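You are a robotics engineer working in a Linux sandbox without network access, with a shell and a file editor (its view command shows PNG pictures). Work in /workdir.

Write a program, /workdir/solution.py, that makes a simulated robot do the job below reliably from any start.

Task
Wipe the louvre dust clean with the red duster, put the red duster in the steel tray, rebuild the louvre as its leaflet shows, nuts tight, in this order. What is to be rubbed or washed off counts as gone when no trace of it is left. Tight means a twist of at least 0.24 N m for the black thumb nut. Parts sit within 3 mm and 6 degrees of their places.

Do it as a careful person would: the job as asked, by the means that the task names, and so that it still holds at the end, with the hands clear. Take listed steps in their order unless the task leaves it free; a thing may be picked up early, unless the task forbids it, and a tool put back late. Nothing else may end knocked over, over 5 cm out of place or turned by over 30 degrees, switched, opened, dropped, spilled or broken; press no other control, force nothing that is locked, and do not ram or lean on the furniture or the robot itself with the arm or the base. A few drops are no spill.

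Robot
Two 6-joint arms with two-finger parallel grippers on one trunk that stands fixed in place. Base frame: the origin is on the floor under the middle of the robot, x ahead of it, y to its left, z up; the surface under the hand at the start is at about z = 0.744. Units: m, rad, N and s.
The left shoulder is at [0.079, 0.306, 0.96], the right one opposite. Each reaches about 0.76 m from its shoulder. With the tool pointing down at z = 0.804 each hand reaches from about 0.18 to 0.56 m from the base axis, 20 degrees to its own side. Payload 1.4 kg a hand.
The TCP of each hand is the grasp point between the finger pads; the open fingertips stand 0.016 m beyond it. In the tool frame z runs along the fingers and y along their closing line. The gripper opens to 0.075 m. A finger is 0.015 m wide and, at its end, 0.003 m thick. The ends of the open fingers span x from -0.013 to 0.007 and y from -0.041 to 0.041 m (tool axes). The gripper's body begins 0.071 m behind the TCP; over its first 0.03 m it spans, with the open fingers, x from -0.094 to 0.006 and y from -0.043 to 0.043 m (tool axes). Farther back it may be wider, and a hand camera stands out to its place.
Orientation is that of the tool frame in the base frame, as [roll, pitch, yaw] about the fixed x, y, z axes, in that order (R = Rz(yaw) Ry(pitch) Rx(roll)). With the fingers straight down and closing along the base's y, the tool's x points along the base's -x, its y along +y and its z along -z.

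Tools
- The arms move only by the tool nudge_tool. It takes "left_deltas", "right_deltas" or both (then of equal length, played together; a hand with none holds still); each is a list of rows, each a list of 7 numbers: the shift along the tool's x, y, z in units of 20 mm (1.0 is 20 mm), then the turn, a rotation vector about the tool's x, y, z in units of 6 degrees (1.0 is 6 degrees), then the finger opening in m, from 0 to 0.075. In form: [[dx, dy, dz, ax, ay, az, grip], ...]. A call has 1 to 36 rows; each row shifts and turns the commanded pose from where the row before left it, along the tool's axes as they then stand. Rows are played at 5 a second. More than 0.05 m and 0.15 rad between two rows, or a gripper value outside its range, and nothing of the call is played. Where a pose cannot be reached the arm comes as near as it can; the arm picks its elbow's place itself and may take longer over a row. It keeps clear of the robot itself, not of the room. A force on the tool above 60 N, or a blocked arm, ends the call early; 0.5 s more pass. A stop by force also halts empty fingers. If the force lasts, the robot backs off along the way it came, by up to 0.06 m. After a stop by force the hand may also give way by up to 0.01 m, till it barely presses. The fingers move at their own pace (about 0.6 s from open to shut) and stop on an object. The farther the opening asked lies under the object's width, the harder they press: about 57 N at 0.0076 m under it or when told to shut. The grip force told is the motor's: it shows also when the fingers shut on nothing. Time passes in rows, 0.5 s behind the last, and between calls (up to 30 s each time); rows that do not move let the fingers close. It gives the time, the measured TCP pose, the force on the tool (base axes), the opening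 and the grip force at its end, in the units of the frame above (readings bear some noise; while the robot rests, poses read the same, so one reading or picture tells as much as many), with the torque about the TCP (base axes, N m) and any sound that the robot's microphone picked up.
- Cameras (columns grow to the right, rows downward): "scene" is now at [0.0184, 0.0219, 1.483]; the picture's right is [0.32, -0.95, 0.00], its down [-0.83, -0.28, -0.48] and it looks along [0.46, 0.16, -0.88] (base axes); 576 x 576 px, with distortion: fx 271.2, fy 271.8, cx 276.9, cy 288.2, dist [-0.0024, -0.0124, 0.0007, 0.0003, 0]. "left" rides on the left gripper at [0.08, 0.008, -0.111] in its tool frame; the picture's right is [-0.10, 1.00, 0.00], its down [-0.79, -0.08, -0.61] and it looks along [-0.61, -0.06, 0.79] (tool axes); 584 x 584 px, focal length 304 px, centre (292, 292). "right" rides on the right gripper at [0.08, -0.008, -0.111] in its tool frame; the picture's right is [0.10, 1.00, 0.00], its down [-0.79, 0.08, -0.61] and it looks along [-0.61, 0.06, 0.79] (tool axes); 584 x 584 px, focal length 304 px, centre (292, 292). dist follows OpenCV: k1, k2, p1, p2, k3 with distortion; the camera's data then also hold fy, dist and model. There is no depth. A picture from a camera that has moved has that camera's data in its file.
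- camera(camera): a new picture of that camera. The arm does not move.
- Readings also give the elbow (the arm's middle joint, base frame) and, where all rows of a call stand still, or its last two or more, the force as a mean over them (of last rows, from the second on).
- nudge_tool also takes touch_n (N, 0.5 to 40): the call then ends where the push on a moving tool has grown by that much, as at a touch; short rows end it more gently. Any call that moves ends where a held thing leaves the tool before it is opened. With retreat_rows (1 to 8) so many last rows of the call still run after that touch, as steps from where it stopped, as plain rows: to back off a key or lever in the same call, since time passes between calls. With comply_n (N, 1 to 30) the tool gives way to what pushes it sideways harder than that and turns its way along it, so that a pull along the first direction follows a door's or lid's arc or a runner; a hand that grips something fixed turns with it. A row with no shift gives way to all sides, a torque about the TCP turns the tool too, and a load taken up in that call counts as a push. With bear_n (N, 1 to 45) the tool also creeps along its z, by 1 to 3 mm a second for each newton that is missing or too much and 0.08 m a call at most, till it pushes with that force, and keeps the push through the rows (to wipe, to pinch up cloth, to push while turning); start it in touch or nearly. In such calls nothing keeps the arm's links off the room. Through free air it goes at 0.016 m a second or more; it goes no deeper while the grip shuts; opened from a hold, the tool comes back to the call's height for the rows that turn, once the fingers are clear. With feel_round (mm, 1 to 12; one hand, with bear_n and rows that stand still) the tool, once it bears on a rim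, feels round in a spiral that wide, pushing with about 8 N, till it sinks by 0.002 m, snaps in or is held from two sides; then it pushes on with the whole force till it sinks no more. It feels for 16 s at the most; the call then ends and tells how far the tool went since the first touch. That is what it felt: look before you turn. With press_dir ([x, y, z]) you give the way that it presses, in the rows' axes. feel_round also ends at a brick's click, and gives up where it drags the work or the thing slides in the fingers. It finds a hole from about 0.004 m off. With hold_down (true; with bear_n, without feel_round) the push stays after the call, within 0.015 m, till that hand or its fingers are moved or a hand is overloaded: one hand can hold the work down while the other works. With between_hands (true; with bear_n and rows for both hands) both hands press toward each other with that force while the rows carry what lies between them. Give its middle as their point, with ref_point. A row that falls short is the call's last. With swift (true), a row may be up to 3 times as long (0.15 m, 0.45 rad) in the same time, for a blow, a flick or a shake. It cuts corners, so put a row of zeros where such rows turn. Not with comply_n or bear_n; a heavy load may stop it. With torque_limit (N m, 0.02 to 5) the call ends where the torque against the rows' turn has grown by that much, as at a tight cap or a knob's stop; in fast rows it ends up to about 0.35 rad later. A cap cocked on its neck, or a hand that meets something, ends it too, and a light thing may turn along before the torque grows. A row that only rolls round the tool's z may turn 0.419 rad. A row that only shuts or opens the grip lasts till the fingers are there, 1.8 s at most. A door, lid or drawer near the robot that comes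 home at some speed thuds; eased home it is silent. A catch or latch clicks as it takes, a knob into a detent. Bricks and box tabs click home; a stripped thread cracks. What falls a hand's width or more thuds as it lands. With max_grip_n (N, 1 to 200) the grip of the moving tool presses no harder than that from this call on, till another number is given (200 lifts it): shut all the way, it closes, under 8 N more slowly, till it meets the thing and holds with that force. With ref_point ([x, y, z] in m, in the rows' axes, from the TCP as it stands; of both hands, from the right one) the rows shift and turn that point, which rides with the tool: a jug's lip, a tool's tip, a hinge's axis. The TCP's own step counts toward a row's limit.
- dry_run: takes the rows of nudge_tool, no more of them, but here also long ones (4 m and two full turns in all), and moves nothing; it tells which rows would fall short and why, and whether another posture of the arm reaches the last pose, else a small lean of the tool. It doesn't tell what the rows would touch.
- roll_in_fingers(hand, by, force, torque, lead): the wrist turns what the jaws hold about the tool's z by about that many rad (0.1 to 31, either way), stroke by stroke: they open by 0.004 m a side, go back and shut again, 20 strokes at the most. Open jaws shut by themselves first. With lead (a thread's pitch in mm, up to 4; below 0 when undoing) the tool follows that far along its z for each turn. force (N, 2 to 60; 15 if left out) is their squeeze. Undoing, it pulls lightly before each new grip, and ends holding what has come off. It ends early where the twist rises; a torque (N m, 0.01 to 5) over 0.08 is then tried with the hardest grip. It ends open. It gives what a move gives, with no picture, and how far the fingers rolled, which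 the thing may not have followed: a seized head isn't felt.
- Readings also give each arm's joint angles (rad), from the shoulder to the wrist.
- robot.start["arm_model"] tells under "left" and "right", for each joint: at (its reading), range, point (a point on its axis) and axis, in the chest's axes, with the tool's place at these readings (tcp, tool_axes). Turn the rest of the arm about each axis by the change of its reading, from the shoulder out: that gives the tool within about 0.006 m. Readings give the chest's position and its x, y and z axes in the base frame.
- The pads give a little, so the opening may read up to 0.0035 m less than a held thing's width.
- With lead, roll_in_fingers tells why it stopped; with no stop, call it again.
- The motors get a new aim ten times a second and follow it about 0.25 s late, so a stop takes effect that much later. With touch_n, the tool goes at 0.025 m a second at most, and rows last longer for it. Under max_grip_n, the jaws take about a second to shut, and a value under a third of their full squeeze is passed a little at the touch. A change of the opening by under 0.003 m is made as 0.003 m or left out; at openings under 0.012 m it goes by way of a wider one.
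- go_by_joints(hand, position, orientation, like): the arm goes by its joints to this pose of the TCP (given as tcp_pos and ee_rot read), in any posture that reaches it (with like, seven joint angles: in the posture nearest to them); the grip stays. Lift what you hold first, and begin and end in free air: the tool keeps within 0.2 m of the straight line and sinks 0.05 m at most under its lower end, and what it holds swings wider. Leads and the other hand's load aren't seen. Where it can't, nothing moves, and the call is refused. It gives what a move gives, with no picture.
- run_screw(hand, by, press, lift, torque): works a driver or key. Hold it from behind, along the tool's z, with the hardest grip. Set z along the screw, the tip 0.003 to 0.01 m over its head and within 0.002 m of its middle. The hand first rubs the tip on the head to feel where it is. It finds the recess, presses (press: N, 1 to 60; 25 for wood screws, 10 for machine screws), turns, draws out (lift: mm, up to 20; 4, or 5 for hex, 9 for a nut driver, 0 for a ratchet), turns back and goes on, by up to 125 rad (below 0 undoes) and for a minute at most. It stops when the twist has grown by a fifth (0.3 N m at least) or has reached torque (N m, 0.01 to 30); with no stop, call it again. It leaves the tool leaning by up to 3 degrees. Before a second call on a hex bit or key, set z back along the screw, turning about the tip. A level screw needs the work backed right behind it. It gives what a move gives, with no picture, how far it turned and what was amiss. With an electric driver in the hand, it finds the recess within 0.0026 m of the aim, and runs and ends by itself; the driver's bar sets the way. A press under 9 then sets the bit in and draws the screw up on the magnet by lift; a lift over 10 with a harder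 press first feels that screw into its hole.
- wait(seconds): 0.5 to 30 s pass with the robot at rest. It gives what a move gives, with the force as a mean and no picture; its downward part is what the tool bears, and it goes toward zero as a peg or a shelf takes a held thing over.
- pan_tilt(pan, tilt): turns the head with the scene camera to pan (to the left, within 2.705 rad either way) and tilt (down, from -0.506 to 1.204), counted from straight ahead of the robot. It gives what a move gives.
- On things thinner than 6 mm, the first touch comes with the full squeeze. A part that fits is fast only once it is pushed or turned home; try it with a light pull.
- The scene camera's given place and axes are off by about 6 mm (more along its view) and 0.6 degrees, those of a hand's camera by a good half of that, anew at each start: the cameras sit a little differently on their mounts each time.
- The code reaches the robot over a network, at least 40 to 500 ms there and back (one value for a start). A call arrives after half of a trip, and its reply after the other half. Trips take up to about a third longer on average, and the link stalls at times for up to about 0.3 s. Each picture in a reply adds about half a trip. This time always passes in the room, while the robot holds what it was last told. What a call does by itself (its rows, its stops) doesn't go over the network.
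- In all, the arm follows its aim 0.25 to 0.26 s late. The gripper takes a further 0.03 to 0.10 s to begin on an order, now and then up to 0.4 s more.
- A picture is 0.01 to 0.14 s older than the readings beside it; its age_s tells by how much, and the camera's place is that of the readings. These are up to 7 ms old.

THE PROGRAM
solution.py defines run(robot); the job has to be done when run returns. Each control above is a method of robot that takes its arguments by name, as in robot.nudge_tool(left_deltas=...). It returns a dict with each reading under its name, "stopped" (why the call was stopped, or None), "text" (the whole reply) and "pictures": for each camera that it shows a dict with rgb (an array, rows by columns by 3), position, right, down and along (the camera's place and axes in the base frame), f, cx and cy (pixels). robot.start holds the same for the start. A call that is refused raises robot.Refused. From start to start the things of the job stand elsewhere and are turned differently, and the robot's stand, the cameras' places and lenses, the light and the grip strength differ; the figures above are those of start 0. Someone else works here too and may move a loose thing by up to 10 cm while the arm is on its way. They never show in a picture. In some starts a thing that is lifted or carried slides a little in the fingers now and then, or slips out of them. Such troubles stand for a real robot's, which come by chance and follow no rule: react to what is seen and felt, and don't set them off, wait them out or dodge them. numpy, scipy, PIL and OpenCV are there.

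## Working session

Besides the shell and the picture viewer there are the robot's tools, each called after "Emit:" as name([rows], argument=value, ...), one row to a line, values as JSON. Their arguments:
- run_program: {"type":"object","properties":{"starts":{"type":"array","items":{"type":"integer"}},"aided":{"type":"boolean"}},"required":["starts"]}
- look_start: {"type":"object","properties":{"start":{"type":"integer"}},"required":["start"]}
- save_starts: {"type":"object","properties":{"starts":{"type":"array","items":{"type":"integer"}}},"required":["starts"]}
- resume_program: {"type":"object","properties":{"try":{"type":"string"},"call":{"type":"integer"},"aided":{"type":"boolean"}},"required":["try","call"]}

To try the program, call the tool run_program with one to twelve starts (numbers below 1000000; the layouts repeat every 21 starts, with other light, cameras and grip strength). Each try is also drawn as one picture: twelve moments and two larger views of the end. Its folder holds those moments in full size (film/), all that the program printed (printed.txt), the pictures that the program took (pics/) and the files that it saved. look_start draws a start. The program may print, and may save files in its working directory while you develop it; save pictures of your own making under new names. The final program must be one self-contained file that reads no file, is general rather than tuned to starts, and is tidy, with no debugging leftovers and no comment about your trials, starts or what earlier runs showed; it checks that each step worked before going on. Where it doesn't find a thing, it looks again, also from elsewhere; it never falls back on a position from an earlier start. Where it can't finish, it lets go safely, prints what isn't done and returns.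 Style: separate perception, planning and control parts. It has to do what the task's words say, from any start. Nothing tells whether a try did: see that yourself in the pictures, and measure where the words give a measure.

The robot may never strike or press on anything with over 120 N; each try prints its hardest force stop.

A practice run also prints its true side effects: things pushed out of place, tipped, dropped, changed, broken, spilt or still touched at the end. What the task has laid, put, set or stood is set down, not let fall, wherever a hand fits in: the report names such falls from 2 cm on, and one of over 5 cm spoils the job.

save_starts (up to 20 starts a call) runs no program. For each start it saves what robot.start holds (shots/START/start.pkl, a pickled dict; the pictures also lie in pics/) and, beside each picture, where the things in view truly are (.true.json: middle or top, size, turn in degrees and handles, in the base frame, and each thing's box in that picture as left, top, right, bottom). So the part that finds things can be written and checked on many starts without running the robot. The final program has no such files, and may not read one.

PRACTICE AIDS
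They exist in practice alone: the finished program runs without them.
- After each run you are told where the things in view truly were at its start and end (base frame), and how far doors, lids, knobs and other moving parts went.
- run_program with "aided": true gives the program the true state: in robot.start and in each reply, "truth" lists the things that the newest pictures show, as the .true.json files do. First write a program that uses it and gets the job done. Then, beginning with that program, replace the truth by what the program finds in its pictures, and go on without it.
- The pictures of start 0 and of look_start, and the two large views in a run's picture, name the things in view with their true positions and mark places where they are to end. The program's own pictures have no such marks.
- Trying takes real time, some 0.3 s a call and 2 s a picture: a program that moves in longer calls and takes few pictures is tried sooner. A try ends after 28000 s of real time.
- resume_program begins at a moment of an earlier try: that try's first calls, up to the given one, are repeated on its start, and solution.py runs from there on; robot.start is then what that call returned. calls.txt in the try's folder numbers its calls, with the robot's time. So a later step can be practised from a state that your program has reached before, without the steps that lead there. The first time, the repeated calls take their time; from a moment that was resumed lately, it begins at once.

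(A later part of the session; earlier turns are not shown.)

Emit:
run_program(starts=[112,115,117,118,120,127,129,131], aided=true)

```text
start 112: the program ran to its end; ended at 820 s after 534 calls; force stops 0; side effects: none; picture: runs/036_start112/film.png
truly, at the start (base frame, m): red duster middle [0.56, -0.194, 0.756], its own corners [[0.51, -0.157, 0.739], [0.542, -0.217, 0.738], [0.604, -0.255, 0.738], [0.603, -0.162, 0.745]], 30% lying open; louvre dust middle [0.465, 0.074, 0.774], turned -77.0 degrees; steel tray top [0.492, -0.428, 0.741], turned -88.0 degrees; washed vane middle [0.221, 0.337, 0.758], turned -74.0 degrees; washed vane middle [0.228, 0.312, 0.758], turned -74.0 degrees; washed vane middle [0.235, 0.287, 0.758], turned -74.0 degrees; washed vane middle [0.242, 0.262, 0.758], turned -74.0 degrees; washed vane middle [0.25, 0.237, 0.758], turned -74.0 degrees; washed vane middle [0.377, -0.178, 0.758], turned -64.0 degrees; washed vane middle [0.388, -0.202, 0.758], turned -64.0 degrees; washed vane middle [0.399, -0.225, 0.758], turned -64.0 degrees; washed vane middle [0.411, -0.248, 0.758], turned -64.0 degrees; tie bar middle [0.577, 0.134, 0.745], turned 96.0 degrees; trim strip middle [0.286, 0.515, 0.752], turned 11.0 degrees; trim strip middle [0.298, 0.456, 0.752], turned 11.0 degrees; black thumb nut middle [0.405, 0.39, 0.744], turned 20.0 degrees
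truly, at the end (base frame, m): red duster middle [0.56, -0.194, 0.756], its own corners [[0.51, -0.157, 0.739], [0.542, -0.217, 0.738], [0.604, -0.255, 0.738], [0.603, -0.162, 0.745]], 30% lying open; louvre dust middle [0.465, 0.074, 0.774], turned -77.0 degrees; steel tray top [0.492, -0.428, 0.741], turned -88.0 degrees; washed vane middle [0.309, 0.152, 0.76], turned -77.0 degrees; washed vane middle [0.317, 0.125, 0.76], turned -77.0 degrees; washed vane middle [0.324, 0.098, 0.76], turned -77.0 degrees; washed vane middle [0.329, 0.07, 0.76], turned -77.0 degrees; washed vane middle [0.335, 0.043, 0.76], turned -77.0 degrees; washed vane middle [0.343, 0.016, 0.76], turned -77.0 degrees; washed vane middle [0.349, -0.011, 0.76], turned -77.0 degrees; washed vane middle [0.356, -0.039, 0.76], turned -77.0 degrees; washed vane middle [0.362, -0.066, 0.76], turned -77.0 degrees; tie bar middle [0.336, 0.044, 0.774], turned 103.0 degrees; trim strip middle [0.298, 0.456, 0.752], turned 11.0 degrees; black thumb nut middle [0.405, 0.39, 0.744], turned 20.0 degrees; black thumb nut middle [0.438, 0.293, 0.744], turned -57.0 degrees

start 115: the program ran to its end; ended at 846 s after 476 calls; force stops 0; side effects: none; picture: runs/036_start115/film.png
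truly, at the start (base frame, m): red duster middle [0.515, -0.155, 0.756], its own corners [[0.454, -0.097, 0.754], [0.47, -0.179, 0.744], [0.487, -0.244, 0.754], [0.605, -0.165, 0.747]], 43% lying open; louvre dust middle [0.554, 0.144, 0.779], turned -104.0 degrees; steel tray top [0.344, -0.277, 0.747], turned -90.0 degrees; washed vane middle [0.455, 0.492, 0.764], turned -99.0 degrees; washed vane middle [0.452, 0.467, 0.764], turned -99.0 degrees; washed vane middle [0.448, 0.441, 0.764], turned -99.0 degrees; washed vane middle [0.444, 0.415, 0.764], turned -99.0 degrees; washed vane middle [0.44, 0.39, 0.764], turned -99.0 degrees; washed vane middle [0.364, -0.058, 0.764], turned -102.0 degrees; washed vane middle [0.359, -0.083, 0.764], turned -102.0 degrees; washed vane middle [0.353, -0.109, 0.764], turned -102.0 degrees; washed vane middle [0.348, -0.134, 0.764], turned -102.0 degrees; tie bar middle [0.657, 0.202, 0.751], turned -103.0 degrees; trim strip middle [0.59, 0.633, 0.758], turned -11.0 degrees; trim strip middle [0.579, 0.574, 0.758], turned -11.0 degrees; black thumb nut middle [0.443, 0.192, 0.749], turned 83.0 degrees
truly, at the end (base frame, m): red duster middle [0.515, -0.155, 0.756], its own corners [[0.454, -0.097, 0.754], [0.47, -0.179, 0.744], [0.487, -0.244, 0.754], [0.605, -0.165, 0.747]], 43% lying open; louvre dust middle [0.554, 0.144, 0.779], turned -104.0 degrees; washed vane middle [0.452, 0.285, 0.766], turned -104.0 degrees; washed vane middle [0.446, 0.257, 0.766], turned -104.0 degrees; washed vane middle [0.438, 0.23, 0.766], turned -104.0 degrees; washed vane middle [0.431, 0.204, 0.766], turned -104.0 degrees; washed vane middle [0.426, 0.176, 0.766], turned -104.0 degrees; washed vane middle [0.418, 0.149, 0.766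], turned -104.0 degrees; washed vane middle [0.412, 0.122, 0.766], turned -104.0 degrees; washed vane middle [0.405, 0.094, 0.766], turned -104.0 degrees; washed vane middle [0.398, 0.067, 0.766], turned -104.0 degrees; tie bar middle [0.427, 0.174, 0.783], turned 75.0 degrees; trim strip middle [0.59, 0.633, 0.758], turned -11.0 degrees; trim strip middle [0.579, 0.574, 0.758], turned -11.0 degrees; black thumb nut middle [0.592, 0.44, 0.749], turned 113.0 degrees; black thumb nut middle [0.613, 0.01, 0.749], turned -150.0 degrees

start 117: the program ran to its end; ended at 753 s after 483 calls; force stops 0; side effects: none; picture: runs/036_start117/film.png
truly, at the start (base frame, m): red duster middle [0.709, -0.142, 0.751], its own corners [[0.623, -0.098, 0.769], [0.692, -0.176, 0.74], [0.661, -0.212, 0.736], [0.731, -0.139, 0.736]], 27% lying open; louvre dust middle [0.599, 0.079, 0.772], turned -79.0 degrees; steel tray top [0.547, -0.408, 0.739], turned -88.0 degrees; washed vane middle [0.419, 0.367, 0.756], turned -91.0 degrees; washed vane middle [0.419, 0.341, 0.756], turned -91.0 degrees; washed vane middle [0.418, 0.315, 0.756], turned -91.0 degrees; washed vane middle [0.418, 0.289, 0.756], turned -91.0 degrees; washed vane middle [0.418, 0.263, 0.756], turned -91.0 degrees; washed vane middle [0.474, -0.19, 0.756], turned -73.0 degrees; washed vane middle [0.482, -0.215, 0.756], turned -73.0 degrees; washed vane middle [0.489, -0.24, 0.756], turned -73.0 degrees; washed vane middle [0.497, -0.265, 0.756], turned -73.0 degrees; tie bar middle [0.68, 0.174, 0.743], turned 116.0 degrees; trim strip middle [0.434, 0.521, 0.75], turned 9.0 degrees; trim strip middle [0.444, 0.462, 0.75], turned 9.0 degrees; black thumb nut middle [0.472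, 0.021, 0.741], turned 100.0 degrees
truly, at the end (base frame, m): red duster middle [0.709, -0.142, 0.751], its own corners [[0.623, -0.098, 0.769], [0.692, -0.176, 0.74], [0.661, -0.212, 0.736], [0.731, -0.139, 0.736]], 27% lying open; louvre dust middle [0.599, 0.079, 0.772], turned -79.0 degrees; steel tray top [0.547, -0.408, 0.739], turned -88.0 degrees; washed vane middle [0.447, 0.163, 0.758], turned -79.0 degrees; washed vane middle [0.451, 0.135, 0.758], turned -79.0 degrees; washed vane middle [0.457, 0.108, 0.758], turned -79.0 degrees; washed vane middle [0.462, 0.08, 0.758], turned -79.0 degrees; washed vane middle [0.469, 0.053, 0.758], turned -79.0 degrees; washed vane middle [0.473, 0.025, 0.758], turned -79.0 degrees; washed vane middle [0.48, -0.002, 0.758], turned -79.0 degrees; washed vane middle [0.484, -0.03, 0.758], turned -79.0 degrees; washed vane middle [0.49, -0.057, 0.758], turned -79.0 degrees; tie bar middle [0.467, 0.054, 0.772], turned 101.0 degrees; trim strip middle [0.434, 0.521, 0.75], turned 9.0 degrees; black thumb nut middle [0.47, 0.59, 0.741], turned -45.0 degrees; black thumb nut middle [0.556, 0.312, 0.741], turned 5.0 degrees

start 118: the program ran to its end; ended at 652 s after 414 calls; force stops 0; side effects: none; picture: runs/036_start118/film.png
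truly, at the start (base frame, m): red duster middle [0.49, -0.432, 0.762], its own corners [[0.479, -0.394, 0.741], [0.42, -0.403, 0.746], [0.492, -0.489, 0.746], [0.521, -0.402, 0.748]], 22% lying open; louvre dust middle [0.479, -0.126, 0.777], turned -99.0 degrees; steel tray top [0.308, -0.564, 0.745], turned -80.0 degrees; washed vane middle [0.343, 0.228, 0.761], turned -96.0 degrees; washed vane middle [0.34, 0.202, 0.761], turned -96.0 degrees; washed vane middle [0.337, 0.176, 0.761], turned -96.0 degrees; washed vane middle [0.334, 0.151, 0.761], turned -96.0 degrees; washed vane middle [0.331, 0.125, 0.761], turned -96.0 degrees; washed vane middle [0.26, -0.325, 0.761], turned -101.0 degrees; washed vane middle [0.255, -0.35, 0.761], turned -101.0 degrees; washed vane middle [0.251, -0.376, 0.761], turned -101.0 degrees; washed vane middle [0.246, -0.401, 0.761], turned -101.0 degrees; tie bar middle [0.561, -0.162, 0.749], turned -99.0 degrees; trim strip middle [0.456, 0.33, 0.756], turned -5.0 degrees; trim strip middle [0.451, 0.27, 0.756], turned -5.0 degrees; black thumb nut middle [0.537, 0.423, 0.747], turned -156.0 degrees
truly, at the end (base frame, m): red duster middle [0.49, -0.432, 0.762], its own corners [[0.479, -0.394, 0.741], [0.42, -0.403, 0.746], [0.492, -0.489, 0.746], [0.521, -0.402, 0.748]], 22% lying open; louvre dust middle [0.479, -0.126, 0.777], turned -99.0 degrees; washed vane middle [0.365, 0.004, 0.764], turned -99.0 degrees; washed vane middle [0.361, -0.023, 0.764], turned -99.0 degrees; washed vane middle [0.356, -0.051, 0.764], turned -99.0 degrees; washed vane middle [0.353, -0.079, 0.764], turned -99.0 degrees; washed vane middle [0.349, -0.106, 0.764], turned -99.0 degrees; washed vane middle [0.345, -0.134, 0.764],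 turned -99.0 degrees; washed vane middle [0.34, -0.162, 0.763], turned -99.0 degrees; washed vane middle [0.336, -0.189, 0.764], turned -99.0 degrees; washed vane middle [0.332, -0.217, 0.763], turned -99.0 degrees; tie bar middle [0.35, -0.107, 0.781], turned -99.0 degrees; trim strip middle [0.456, 0.33, 0.756], turned -5.0 degrees; trim strip middle [0.451, 0.27, 0.756], turned -5.0 degrees; black thumb nut middle [0.537, 0.423, 0.747], turned -156.0 degrees; black thumb nut middle [0.554, 0.126, 0.747], turned 164.0 degrees

start 120: the program ran to its end; ended at 799 s after 428 calls; force stops 0; side effects: louvre comb is still touched; picture: runs/036_start120/film.png
truly, at the start (base frame, m): red duster middle [0.576, -0.249, 0.751], its own corners [[0.498, -0.22, 0.75], [0.544, -0.289, 0.739], [0.586, -0.342, 0.749], [0.663, -0.223, 0.743]], 43% lying open; louvre dust middle [0.493, 0.041, 0.775], turned -80.0 degrees; steel tray top [0.495, -0.445, 0.742], turned -98.0 degrees; washed vane middle [0.289, 0.339, 0.759], turned -83.0 degrees; washed vane middle [0.292, 0.313, 0.759], turned -83.0 degrees; washed vane middle [0.295, 0.287, 0.759], turned -83.0 degrees; washed vane middle [0.298, 0.261, 0.759], turned -83.0 degrees; washed vane middle [0.302, 0.235, 0.759], turned -83.0 degrees; washed vane middle [0.372, -0.215, 0.759], turned -87.0 degrees; washed vane middle [0.373, -0.241, 0.759], turned -87.0 degrees; washed vane middle [0.375, -0.267, 0.759], turned -87.0 degrees; washed vane middle [0.376, -0.293, 0.759], turned -87.0 degrees; tie bar middle [0.602, 0.007, 0.746], turned -87.0 degrees; trim strip middle [0.338, 0.461, 0.753], turned 10.0 degrees; trim strip middle [0.348, 0.402, 0.753], turned 10.0 degrees; black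 thumb nut middle [0.446, 0.553, 0.745], turned 157.0 degrees
truly, at the end (base frame, m): red duster middle [0.576, -0.249, 0.751], its own corners [[0.498, -0.22, 0.75], [0.544, -0.289, 0.739], [0.586, -0.342, 0.749], [0.663, -0.223, 0.743]], 43% lying open; louvre dust middle [0.493, 0.041, 0.775], turned -80.0 degrees; steel tray top [0.495, -0.445, 0.742], turned -98.0 degrees; washed vane middle [0.344, 0.13, 0.761], turned -80.0 degrees; washed vane middle [0.349, 0.102, 0.761], turned -80.0 degrees; washed vane middle [0.353, 0.074, 0.761], turned -80.0 degrees; washed vane middle [0.358, 0.046, 0.761], turned -80.0 degrees; washed vane middle [0.362, 0.019, 0.761], turned -80.0 degrees; washed vane middle [0.367, -0.008, 0.761], turned -80.0 degrees; washed vane middle [0.371, -0.036, 0.761], turned -80.0 degrees; washed vane middle [0.376, -0.064, 0.761], turned -80.0 degrees; washed vane middle [0.381, -0.091, 0.761], turned -80.0 degrees; tie bar middle [0.365, 0.027, 0.83], turned -80.0 degrees; trim strip middle [0.348, 0.402, 0.753], turned 10.0 degrees; black thumb nut middle [0.503, 0.284, 0.745], turned 38.0 degrees; vane holder middle [0.295, 0.289, 0.747], turned -84.0 degrees

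start 127: the program ran to its end; ended at 808 s after 450 calls; force stops 0; side effects: none; picture: runs/036_start127/film.png
truly, at the start (base frame, m): red duster middle [0.685, 0.098, 0.742], its own corners [[0.643, 0.043, 0.739], [0.676, 0.103, 0.766], [0.673, 0.021, 0.742], [0.683, 0.042, 0.735]], 32% lying open; louvre dust middle [0.542, 0.354, 0.768], turned -79.0 degrees; steel tray top [0.553, -0.125, 0.735], turned -79.0 degrees; washed vane middle [0.331, 0.639, 0.752], turned -81.0 degrees; washed vane middle [0.335, 0.613, 0.752], turned -81.0 degrees; washed vane middle [0.339, 0.588, 0.752], turned -81.0 degrees; washed vane middle [0.343, 0.562, 0.752], turned -81.0 degrees; washed vane middle [0.348, 0.536, 0.752], turned -81.0 degrees; washed vane middle [0.422, 0.084, 0.752], turned -78.0 degrees; washed vane middle [0.427, 0.059, 0.752], turned -78.0 degrees; washed vane middle [0.433, 0.034, 0.752], turned -78.0 degrees; washed vane middle [0.438, 0.008, 0.752], turned -78.0 degrees; tie bar middle [0.609, 0.365, 0.739], turned -82.0 degrees; trim strip middle [0.464, 0.775, 0.746], turned 28.0 degrees; black thumb nut middle [0.4, 0.3, 0.738], turned -63.0 degrees; black thumb nut middle [0.413, 0.377, 0.738], turned 164.0 degrees
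truly, at the end (base frame, m): red duster middle [0.685, 0.098, 0.742], its own corners [[0.643, 0.043, 0.739], [0.676, 0.103, 0.766], [0.673, 0.021, 0.742], [0.683, 0.042, 0.735]], 32% lying open; louvre dust middle [0.542, 0.354, 0.768], turned -79.0 degrees; steel tray top [0.553, -0.125, 0.735], turned -79.0 degrees; washed vane middle [0.391, 0.438, 0.754], turned -79.0 degrees; washed vane middle [0.396, 0.411, 0.754], turned -79.0 degrees; washed vane middle [0.402, 0.383, 0.754], turned -79.0 degrees; washed vane middle [0.407, 0.356, 0.754], turned -79.0 degrees; washed vane middle [0.413, 0.328, 0.754], turned -79.0 degrees; washed vane middle [0.418, 0.301, 0.754], turned -79.0 degrees; washed vane middle [0.424, 0.274, 0.754], turned -79.0 degrees; washed vane middle [0.429, 0.246, 0.754], turned -79.0 degrees; washed vane middle [0.435, 0.219, 0.754], turned -79.0 degrees; tie bar middle [0.411, 0.329, 0.768], turned -79.0 degrees; black thumb nut middle [0.482, 0.582, 0.738], turned -19.0 degrees; black thumb nut middle [0.252, 0.721, 0.738], turned -134.0 degrees; black thumb nut middle [0.657, 0.418, 0.738], turned 87.0 degrees

start 129: the program ran to its end; ended at 717 s after 447 calls; force stops 0; side effects: none; picture: runs/036_start129/film.png
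truly, at the start (base frame, m): red duster middle [0.584, -0.137, 0.752], its own corners [[0.556, -0.087, 0.735], [0.531, -0.121, 0.736], [0.544, -0.148, 0.74], [0.638, -0.158, 0.738]], 32% lying open; louvre dust middle [0.538, 0.184, 0.771], turned -100.0 degrees; steel tray top [0.366, -0.254, 0.738], turned -96.0 degrees; washed vane middle [0.454, 0.519, 0.755], turned -99.0 degrees; washed vane middle [0.45, 0.493, 0.755], turned -99.0 degrees; washed vane middle [0.446, 0.468, 0.755], turned -99.0 degrees; washed vane middle [0.442, 0.442, 0.755], turned -99.0 degrees; washed vane middle [0.437, 0.416, 0.755], turned -99.0 degrees; washed vane middle [0.334, -0.007, 0.755], turned -96.0 degrees; washed vane middle [0.331, -0.033, 0.755], turned -96.0 degrees; washed vane middle [0.329, -0.058, 0.755], turned -96.0 degrees; washed vane middle [0.326, -0.084, 0.755], turned -96.0 degrees; tie bar middle [0.591, 0.113, 0.742], turned -108.0 degrees; trim strip middle [0.529, 0.632, 0.749], turned -18.0 degrees; trim strip middle [0.51, 0.575, 0.749], turned -18.0 degrees; black thumb nut middle [0.639, 0.458, 0.741], turned -106.0 degrees
truly, at the end (base frame, m): red duster middle [0.584, -0.137, 0.752], its own corners [[0.556, -0.087, 0.735], [0.531, -0.121, 0.736], [0.544, -0.148, 0.74], [0.638, -0.158, 0.738]], 32% lying open; louvre dust middle [0.538, 0.184, 0.771], turned -100.0 degrees; steel tray top [0.366, -0.254, 0.738], turned -96.0 degrees; washed vane middle [0.429, 0.318, 0.757], turned -100.0 degrees; washed vane middle [0.424, 0.29, 0.757], turned -100.0 degrees; washed vane middle [0.419, 0.263, 0.757], turned -100.0 degrees; washed vane middle [0.413, 0.235, 0.757], turned -100.0 degrees; washed vane middle [0.408, 0.208, 0.757], turned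 -100.0 degrees; washed vane middle [0.403, 0.18, 0.757], turned -100.0 degrees; washed vane middle [0.398, 0.153, 0.757], turned -100.0 degrees; washed vane middle [0.393, 0.125, 0.757], turned -100.0 degrees; washed vane middle [0.387, 0.097, 0.757], turned -100.0 degrees; tie bar middle [0.407, 0.207, 0.771], turned -100.0 degrees; trim strip middle [0.529, 0.632, 0.749], turned -18.0 degrees; trim strip middle [0.51, 0.575, 0.749], turned -18.0 degrees; black thumb nut middle [0.639, 0.458, 0.741], turned -106.0 degrees

start 131: the program ran to its end; ended at 735 s after 443 calls; force stops 0; side effects: none; picture: runs/036_start131/film.png
truly, at the start (base frame, m): red duster middle [0.548, 0.13, 0.76], its own corners [[0.467, 0.152, 0.758], [0.519, 0.087, 0.748], [0.565, 0.037, 0.758], [0.633, 0.162, 0.751]], 43% lying open; louvre dust middle [0.443, 0.412, 0.784], turned -76.0 degrees; steel tray top [0.415, -0.033, 0.751], turned -86.0 degrees; washed vane middle [0.236, 0.689, 0.768], turned -77.0 degrees; washed vane middle [0.242, 0.663, 0.768], turned -77.0 degrees; washed vane middle [0.248, 0.638, 0.768], turned -77.0 degrees; washed vane middle [0.253, 0.613, 0.768], turned -77.0 degrees; washed vane middle [0.259, 0.587, 0.768], turned -77.0 degrees; washed vane middle [0.363, 0.174, 0.768], turned -68.0 degrees; washed vane middle [0.372, 0.15, 0.768], turned -68.0 degrees; washed vane middle [0.382, 0.126, 0.768], turned -68.0 degrees; washed vane middle [0.392, 0.102, 0.768], turned -68.0 degrees; tie bar middle [0.581, 0.385, 0.755], turned -78.0 degrees; trim strip middle [0.246, 0.857, 0.762], turned 0.0 degrees; trim strip middle [0.246, 0.797, 0.762], turned 0.0 degrees; black thumb nut middle [0.406, 0.701, 0.753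], turned -48.0 degrees
truly, at the end (base frame, m): red duster middle [0.548, 0.13, 0.76], its own corners [[0.467, 0.152, 0.758], [0.519, 0.087, 0.748], [0.565, 0.037, 0.758], [0.633, 0.162, 0.751]], 43% lying open; louvre dust middle [0.443, 0.412, 0.784], turned -76.0 degrees; steel tray top [0.415, -0.033, 0.751], turned -86.0 degrees; washed vane middle [0.288, 0.489, 0.77], turned -76.0 degrees; washed vane middle [0.295, 0.462, 0.77], turned -76.0 degrees; washed vane middle [0.301, 0.434, 0.77], turned -76.0 degrees; washed vane middle [0.308, 0.407, 0.77], turned -76.0 degrees; washed vane middle [0.315, 0.38, 0.77], turned -76.0 degrees; washed vane middle [0.322, 0.353, 0.77], turned -76.0 degrees; washed vane middle [0.328, 0.326, 0.77], turned -76.0 degrees; washed vane middle [0.335, 0.299, 0.77], turned -76.0 degrees; washed vane middle [0.342, 0.271, 0.77], turned -76.0 degrees; tie bar middle [0.314, 0.378, 0.784], turned 104.0 degrees; trim strip middle [0.246, 0.857, 0.762], turned 0.0 degrees; trim strip middle [0.246, 0.797, 0.762], turned 0.0 degrees; black thumb nut middle [0.366, -0.161, 0.753], turned -119.0 degrees
```

```bash
cd /workdir; ./bl 036 short
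```

```text
036_start112 <[126] TROUBLE the vane does not go into its seat><[146] TROUBLE the vane does not go into its seat><[165] TROUBLE the vane does not go into its seat><[192] TROUBLE the vane is not seen down in its seat>+
  [436] RESULT True [-2.3 0.1 -1.7 0.1] T[2.5 -1.1 4] y1 t1 h24
++
  [509] RESULT True [-1.1 -1.6 0.1 0] T[3.5 -1.3 4] y1 t1 h24
+
036_start115 
  [346] RESULT True [-0 -0 0 0] T[4.5 2.3 4] y-2 t1 h23
+++
  [449] RESULT True [-2.1 -0.8 1.4 0.4] T[2.3 2.8 4] y-1 t1 h23

  [475] RESULT True [0.4 1 -0.2 0.5] T[3 -0.1 4] y-1 t1 h23

036_start117 ++
  [402] RESULT True [-2.5 -0.4 -0.7 -0.6] T[1.9 0 3] y1 t1 h23
+++
036_start118 +++
  [365] RESULT True [1.4 -0.5 -1.4 0.4] T[2.1 0.1 4] y-180 t1 h23
+
  [413] RESULT True [-1 2 -1.7 0.6] T[3.1 0.3 4] y-180 t1 h23

036_start120 +++++
  [427] RESULT False [2 -1.8 0.1 0] T[5.8 7.5 7] y-180 t0 h16

036_start127 
  [325] RESULT True [0 -0 0 0] T[1.3 2.5 4] y1 t3 h24
+++++
036_start129 ++++++
036_start131 ++++++
38 of 48
```

```bash
cd /workdir && ./bl 036 | cut -c1-130 | grep -v held | head -100;  ./lg 036_start112 100 215 | grep -v -E "fingers|stock" | cut -c1-170
```

```text
036_start112 <[126] TROUBLE the vane does not go into its seat><[146] TROUBLE the vane does not go into its seat><[165] TROUBLE th
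   [0 72.4 12.5] yaw -90.0 tilt 10.0 roll 0.0
  [430] mv [1.7 3.1 3.8] [1 0 0] T[2.5 -1.1 13] y1 t12 h28
  [431] mv [2.8 -1.4 3.2] [3 3 -2] T[-0.6 -1.4 13] y1 t12 h30
  [432] mv [-4.3 -0.2 2.8] [3 1 -0] T[-0.7 2.8 11] y1 t12 h25
  [433] mv [-1.9 -1.6 -2.1] [1 1 0] T[0.3 2.5 5] y-0 t2 h24
  [434] mv [0.8 0.2 1.3] [0 -0 2] T[3.3 -2.3 6] y1 t1 h20
  [436] mv [0.1 2.2 1.3] [-2 -1 -0] T[2.5 -1.1 4] y1 t1 h24
  [436] RESULT True [-2.3 0.1 -1.7 0.1] T[2.5 -1.1 4] y1 t1 h24
++
   [0 72.4 12.5] yaw -90.0 tilt 10.0 roll 0.0
  [503] mv [0.8 2 3.8] [-1 0 1] T[4 0.6 13] y1 t12 h28
  [504] mv [2.7 -3.1 3.1] [1 2 0] T[0.6 -0.6 12] y1 t12 h28
  [505] mv [-2.4 -1.5 2.7] [1 -0 -1] T[-0.7 2.8 11] y1 t12 h28
  [506] mv [-0.8 -3 -1.9] [-1 -2 2] T[1.3 2.3 5] y1 t2 h26
  [507] mv [1.6 -1.1 0.9] [0 -0 2] T[2.5 -1.1 5] y1 t1 h22
  [509] mv [0.4 1.3 1.4] [1 -0 -0] T[3.5 -1.3 4] y1 t1 h24
  [509] RESULT True [-1.1 -1.6 0.1 0] T[3.5 -1.3 4] y1 t1 h24
+
036_start115 
   [-0 -74.2 12.1] yaw 90.0 tilt 20.0 roll 0.0
  [340] mv [1.9 3.6 8.2] [-1 -0 3] T[5 0.4 15] y-0 t12 h32
  [341] mv [3.7 -2.5 7.6] [2 1 3] T[0.6 1.4 13] y-0 t13 h31
  [342] mv [-0.8 -0.9 5.1] [-1 -1 0] T[-2.1 -0.3 12] y-0 t13 h32
  [343] mv [-0.5 -0.4 1.8] [-2 -2 4] T[0.1 -0.8 8] y-0 t3 h30
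  [344] mv [0.6 1.1 3] [7 3 3] T[1.6 1.6 4] y-0 t2 h23
  [346] mv [0.8 1.9 6.3] [-3 -2 0] T[4.5 2.3 4] y-2 t1 h23
  [346] RESULT True [-0 -0 0 0] T[4.5 2.3 4] y-2 t1 h23
+++
   [-0 -73.3 12.1] yaw 90.0 tilt 15.0 roll 0.0
  [443] mv [2.2 3.7 9.1] [2 0 4] T[5 4.5 14] y-0 t12 h30
  [444] mv [3.9 -3.9 8.1] [2 2 1] T[0.8 4.5 14] y-1 t12 h33
  [445] mv [1.5 -0.4 7.6] [3 1 5] T[-0.1 4.3 13] y-0 t12 h33
  [446] mv [-2.5 -1.2 1.7] [-5 -3 2] T[1.1 -0.6 6] y-1 t2 h26
  [447] mv [1.5 1.6 5] [3 1 2] T[3.3 3.1 5] y-1 t1 h22
  [449] mv [0.4 1 7.1] [-5 -4 -0] T[2.3 2.8 4] y-1 t1 h23
  [449] RESULT True [-2.1 -0.8 1.4 0.4] T[2.3 2.8 4] y-1 t1 h23

   [-0 -73.3 12.1] yaw 90.0 tilt 15.0 roll 0.0
  [469] mv [3.4 4.5 9.6] [-4 -1 2] T[7.6 2.1 22] y-0 t14 h46
  [470] mv [6.5 -5.3 8.4] [5 3 3] T[-1.1 4.1 21] y-0 t13 h47
  [471] mv [-1.2 -1.5 3.7] [2 0 -0] T[-0.9 -1 15] y-0 t13 h45
  [472] mv [-1.2 -1.6 2.4] [-4 -2 2] T[2 -0.3 13] y-1 t5 h41
  [473] mv [-1.1 -0 3.6] [2 -1 -1] T[3 -0.1 8] y-1 t3 h31
  [475] mv [0 -0.4 8] [-6 -3 1] T[3 -0.1 4] y-1 t1 h23
  [475] RESULT True [0.4 1 -0.2 0.5] T[3 -0.1 4] y-1 t1 h23

036_start117 ++
   [0 72.4 12.5] yaw -90.0 tilt 10.0 roll 0.0
  [396] mv [2.2 4.2 4.8] [-1 -1 3] T[5.6 -1.7 13] y1 t12 h32
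  [397] mv [2.8 -0.4 1.2] [1 3 0] T[1.5 -1.9 10] y2 t12 h33
  [398] mv [-3.3 1.3 1.3] [3 2 -1] T[0.1 1.4 8] y1 t12 h28
  [399] mv [-2.5 -1.1 -0.7] [-2 -3 1] T[2.1 1 6] y1 t2 h27
  [400] mv [-1.9 0.7 1] [0 -1 1] T[3.1 0.8 4] y1 t1 h22
  [402] mv [-4.6 -0.4 0.3] [-1 -3 0] T[1.9 0 3] y1 t1 h23
  [402] RESULT True [-2.5 -0.4 -0.7 -0.6] T[1.9 0 3] y1 t1 h23
+++
036_start118 +++
   [-0 -72.4 12.5] yaw 90.0 tilt 10.0 roll 0.0
  [359] mv [1.7 3.7 6.3] [-1 -1 3] T[4.3 -0.6 16] y-180 t13 h36
  [360] mv [2.4 -0.7 4.8] [-0 3 0] T[0.3 -1.2 14] y-180 t13 h35
  [361] mv [-0.2 0.8 3.7] [2 1 -0] T[-0.7 -1.3 13] y-180 t13 h35
  [362] mv [0.8 0.2 0.5] [0 -2 2] T[1.3 -1 10] y-180 t4 h34
  [363] mv [-0.2 1.2 0.9] [1 -1 2] T[2.3 -0.9 4] y-180 t2 h23
  [365] mv [-2.2 2.7 0.1] [0 -4 1] T[2.1 0.1 4] y-180 t1 h23
  [365] RESULT True [1.4 -0.5 -1.4 0.4] T[2.1 0.1 4] y-180 t1 h23
+
   [-0 -72.4 12.5] yaw 90.0 tilt 10.0 roll 0.0
  [407] mv [2.7 4.4 5] [-1 -3 2] T[7.8 3 16] y-180 t12 h34
  [408] mv [2.5 -2.6 3.9] [2 2 0] T[0.7 2.9 14] y-180 t12 h33
  [409] mv [-2.8 -1.7 3.1] [2 2 -0] T[0.3 -1.2 12] y-180 t12 h32
  [410] mv [-1.4 -2.7 -0.6] [-0 -2 1] T[2.3 -0.9 8] y-180 t3 h30
  [411] mv [-1.7 -0.7 0.4] [0 -1 1] T[3.1 0.3 4] y-180 t2 h23
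  [413] mv [-3.7 0 0.3] [-1 -3 -0] T[3.1 0.3 4] y-180 t1 h23
  [413] RESULT True [-1 2 -1.7 0.6] T[3.1 0.3 4] y-180 t1 h23

036_start120 +++++
   [0 72.4 12.5] yaw -90.0 tilt 10.0 roll 0.0
  [423] mv [3.4 4.2 6.3] [-0 -1 3] T[5.9 2.4 14] y-180 t12 h31
  [424] mv [3.2 -2.3 4.9] [1 1 2] T[1 3.3 12] y-180 t12 h30
  [425] mv [0.5 -1.1 4.9] [3 0 4] T[1 3.3 13] y-180 t12 h31
  [426] mv [-0.3 -2.1 6.8] [-1 -2 5] T[2.3 5.1 12] y-180 t2 h26
  [427] mv [-3.5 2.2 7.4] [-2 -1 4] T[5.8 7.5 7] y-180 t0 h16
  [427] RESULT False [2 -1.8 0.1 0] T[5.8 7.5 7] y-180 t0 h16

036_start127 
   [1.7 72.4 13.6] yaw -90.0 tilt 9.9 roll -9.0
  [319] mv [2.7 2.5 4.1] [-0 -1 0] T[2.9 0.1 12] y1 t12 h29
  [320] mv [2.3 -0.2 3.2] [0 3 -0] T[-0.1 0.7 11] y1 t12 h29
  [321] mv [-1.5 -0.8 3.6] [2 -0 2] T[-0.7 2.9 11] y-0 t12 h28
  [322] mv [0.3 -2 -1.3] [1 -3 1] T[1.3 2.5 7] y1 t3 h30
  [323] mv [-0.3 -0.6 -0] [1 -1 3] T[1.3 2.5 4] y1 t1 h24
  [325] mv [-3.1 -0.5 -1] [0 -2 0] T[1.3 2.5 4] y1 t3 h24
  [325] RESULT True [0 -0 0 0] T[1.3 2.5 4] y1 t3 h24
+++++
036_start129 ++++++
036_start131 ++++++
38 of 48

101 grasp left 2.5 [-10.7 262 -5.4] yaw 2.9 tilt -10.0 roll 0.0 -> [31.4 56 -3.1] yaw -0.0 tilt -10.0 roll 0.0 |[-1.6 0.6 -0.2] 2.0
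111 held True fit 41/68/150 [0 0.1 0 -0.1 0.1 0.1] ['true' ([54.1 56.6 23.0] 1)] mine [77.5 55.6 24 0.1]
115  poise [0 0.8 -0.6 0.6] |[-2.5 -0.8 12.4] 7.8
116 comb 4.0 |[-2.8 -1.2 10.9] 5.6
119 comb 7.0
120  SLID vane [19 13 -25] tilt 0 h 13
121  SLID vane [-20 -14 27] tilt 2 h 10 |[-1.1 -1.3 8.4] 3.6
124  SLID vane [25 22 -24] tilt 0 h 10 |[0 -0.5 1.3] 0.2
125  SLID vane [-24 -21 24] tilt 2 h 10 |[-0.4 0.7 1.1] 0.9 |[-0.9 -0.8 1.1] 0.2
126 caught False
126 in False ane [-1 -1 22.5]
126 TROUBLE the vane does not go into its seat |[0.3 -0.1 -0.3] -0.8
131 held True fit 40/66/150 [0 0.2 0 -0.2 0 0.1] ['true' ([9.8 55.8 24.0] 2)] mine [34.7 55 23.3 0]
135  poise [0 0.8 0.3 -0.3] |[0.4 -0.9 9.6] 4.9
136 comb 4.0 |[-1.4 -0.5 8.5] 4.4
139 comb 7.0
140  SLID vane [17 14 -27] tilt 0 h 13
141  SLID vane [-18 -14 28] tilt 3 h 9 |[-0.1 -1.3 7.1] 2.5
144  SLID vane [25 20 -23] tilt 0 h 8 |[0 1 0.9] -1.0
145  SLID vane [-24 -19 23] tilt 3 h 9 |[0 -1 2.1] 1.0 |[1.3 -0.6 0.9] -1.1
146 caught False
146 in False ane [1.3 -0.8 21]
146 TROUBLE the vane does not go into its seat |[-0.5 -0.8 1.3] -2.2
151 held True fit 40/67/150 [0 0.2 0 -0.2 0 0.1] ['true' ([5.9 56.7 26.0] 3)] mine [29.9 56.4 24.7 -0.1]
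157  poise [0.1 -0.3 -0.1 -1.5] |[0.7 -1.5 8] 3.8
158 comb 4.0 |[0.3 -0.9 6.8] 4.2
161 comb 7.0
162  SLID vane [16 14 -25] tilt 0 h 11
163  SLID vane [-17 -15 27] tilt 5 h 6 |[1.3 -1.8 4.5] 3.3
165 in False ane [10.6 -3.2 16.5]
165 TROUBLE the vane does not go into its seat |[1.3 -0.4 0.6] -1.2
170 held True fit 39/67/150 [0 0.2 0 -0.2 0 0.1] ['true' ([8 57.2 26.0] 5)] mine [32.3 56 24 0.2]
177  poise [-0.1 0.7 -1 0.4] |[1 -1.6 5.8] 2.4
178 comb 4.0
179  SLID vane [17 19 -26] tilt 0 h 11
180  SLID vane [-18 -19 27] tilt 6 h 4 |[0 -1.8 3.3] 3.6
181 in True ane [4.6 -2.2 15.3]
182  SLID vane [20 30 -11] tilt 0 h -5 |[4.1 -1.5 11.5] 8.4 |[3.8 -2.5 8.7] 6.6
192  seen [14.2 6.1]
192 sits False ['true' ([-20.1 55.6 -4.0] 14)]
192 TROUBLE the vane is not seen down in its seat |[-0.7 1.6 -2.9] -1.6
199  seen [14.2 5.9]
199 sits False ['true' ([-20.1 55.6 -4.0] 14)]
202 grasp left 0.29 [-21.8 55.3 10] yaw 0.3 tilt -14.2 roll -0.1 -> [-28.5 56 -3] yaw -0.0 tilt -0.0 roll 0.0 |[-0.5 0.3 0.6] 1.6
211 held True fit 43/60/150 [-0.1 0 0 0.3 0 -0] ['true' ([-9.2 58.2 19.0] 1)] mine [-9.7 57.7 22.8 0.1]
215  poise [0 0.1 -0.4 -0.2]
```

```bash
cd /workdir && python - <<'E'
import sys;sys.path.insert(0,'dev')
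from ed import *
sub('85',("(2.5, ","(4.5, "),("""        self.move([(along - 0.7 * i, aside + swing, up - 1, 0, 0.5, 0, 0, 0) for i, swing in enumerate((0, 7, 0, -7, 0))], 4)
""","""        stages = [(along - 0.5 * i, aside + swing, up - 1, 0, 0.5, 0, 0, 0) for i, swing in enumerate((0, 5, 10, 0, -5, -10, 0))]
        self.move(stages[:3], 3)
        self.move(stages[2:6], 3)
        self.move(stages[5:], 3)
"""))
E
grep "bar loop" runs/036_start11[258]/log.txt; cd dev; python t29.py 584 2 036_start112 101 111 2>&1 | tail -3
```

```text
runs/036_start112/log.txt:[387] === CHECKPOINT bar loop t 599.9 real 623
runs/036_start115/log.txt:[303] === CHECKPOINT bar loop t 522.6 real 470
runs/036_start118/log.txt:[270] === CHECKPOINT bar loop t 431.8 real 420
```

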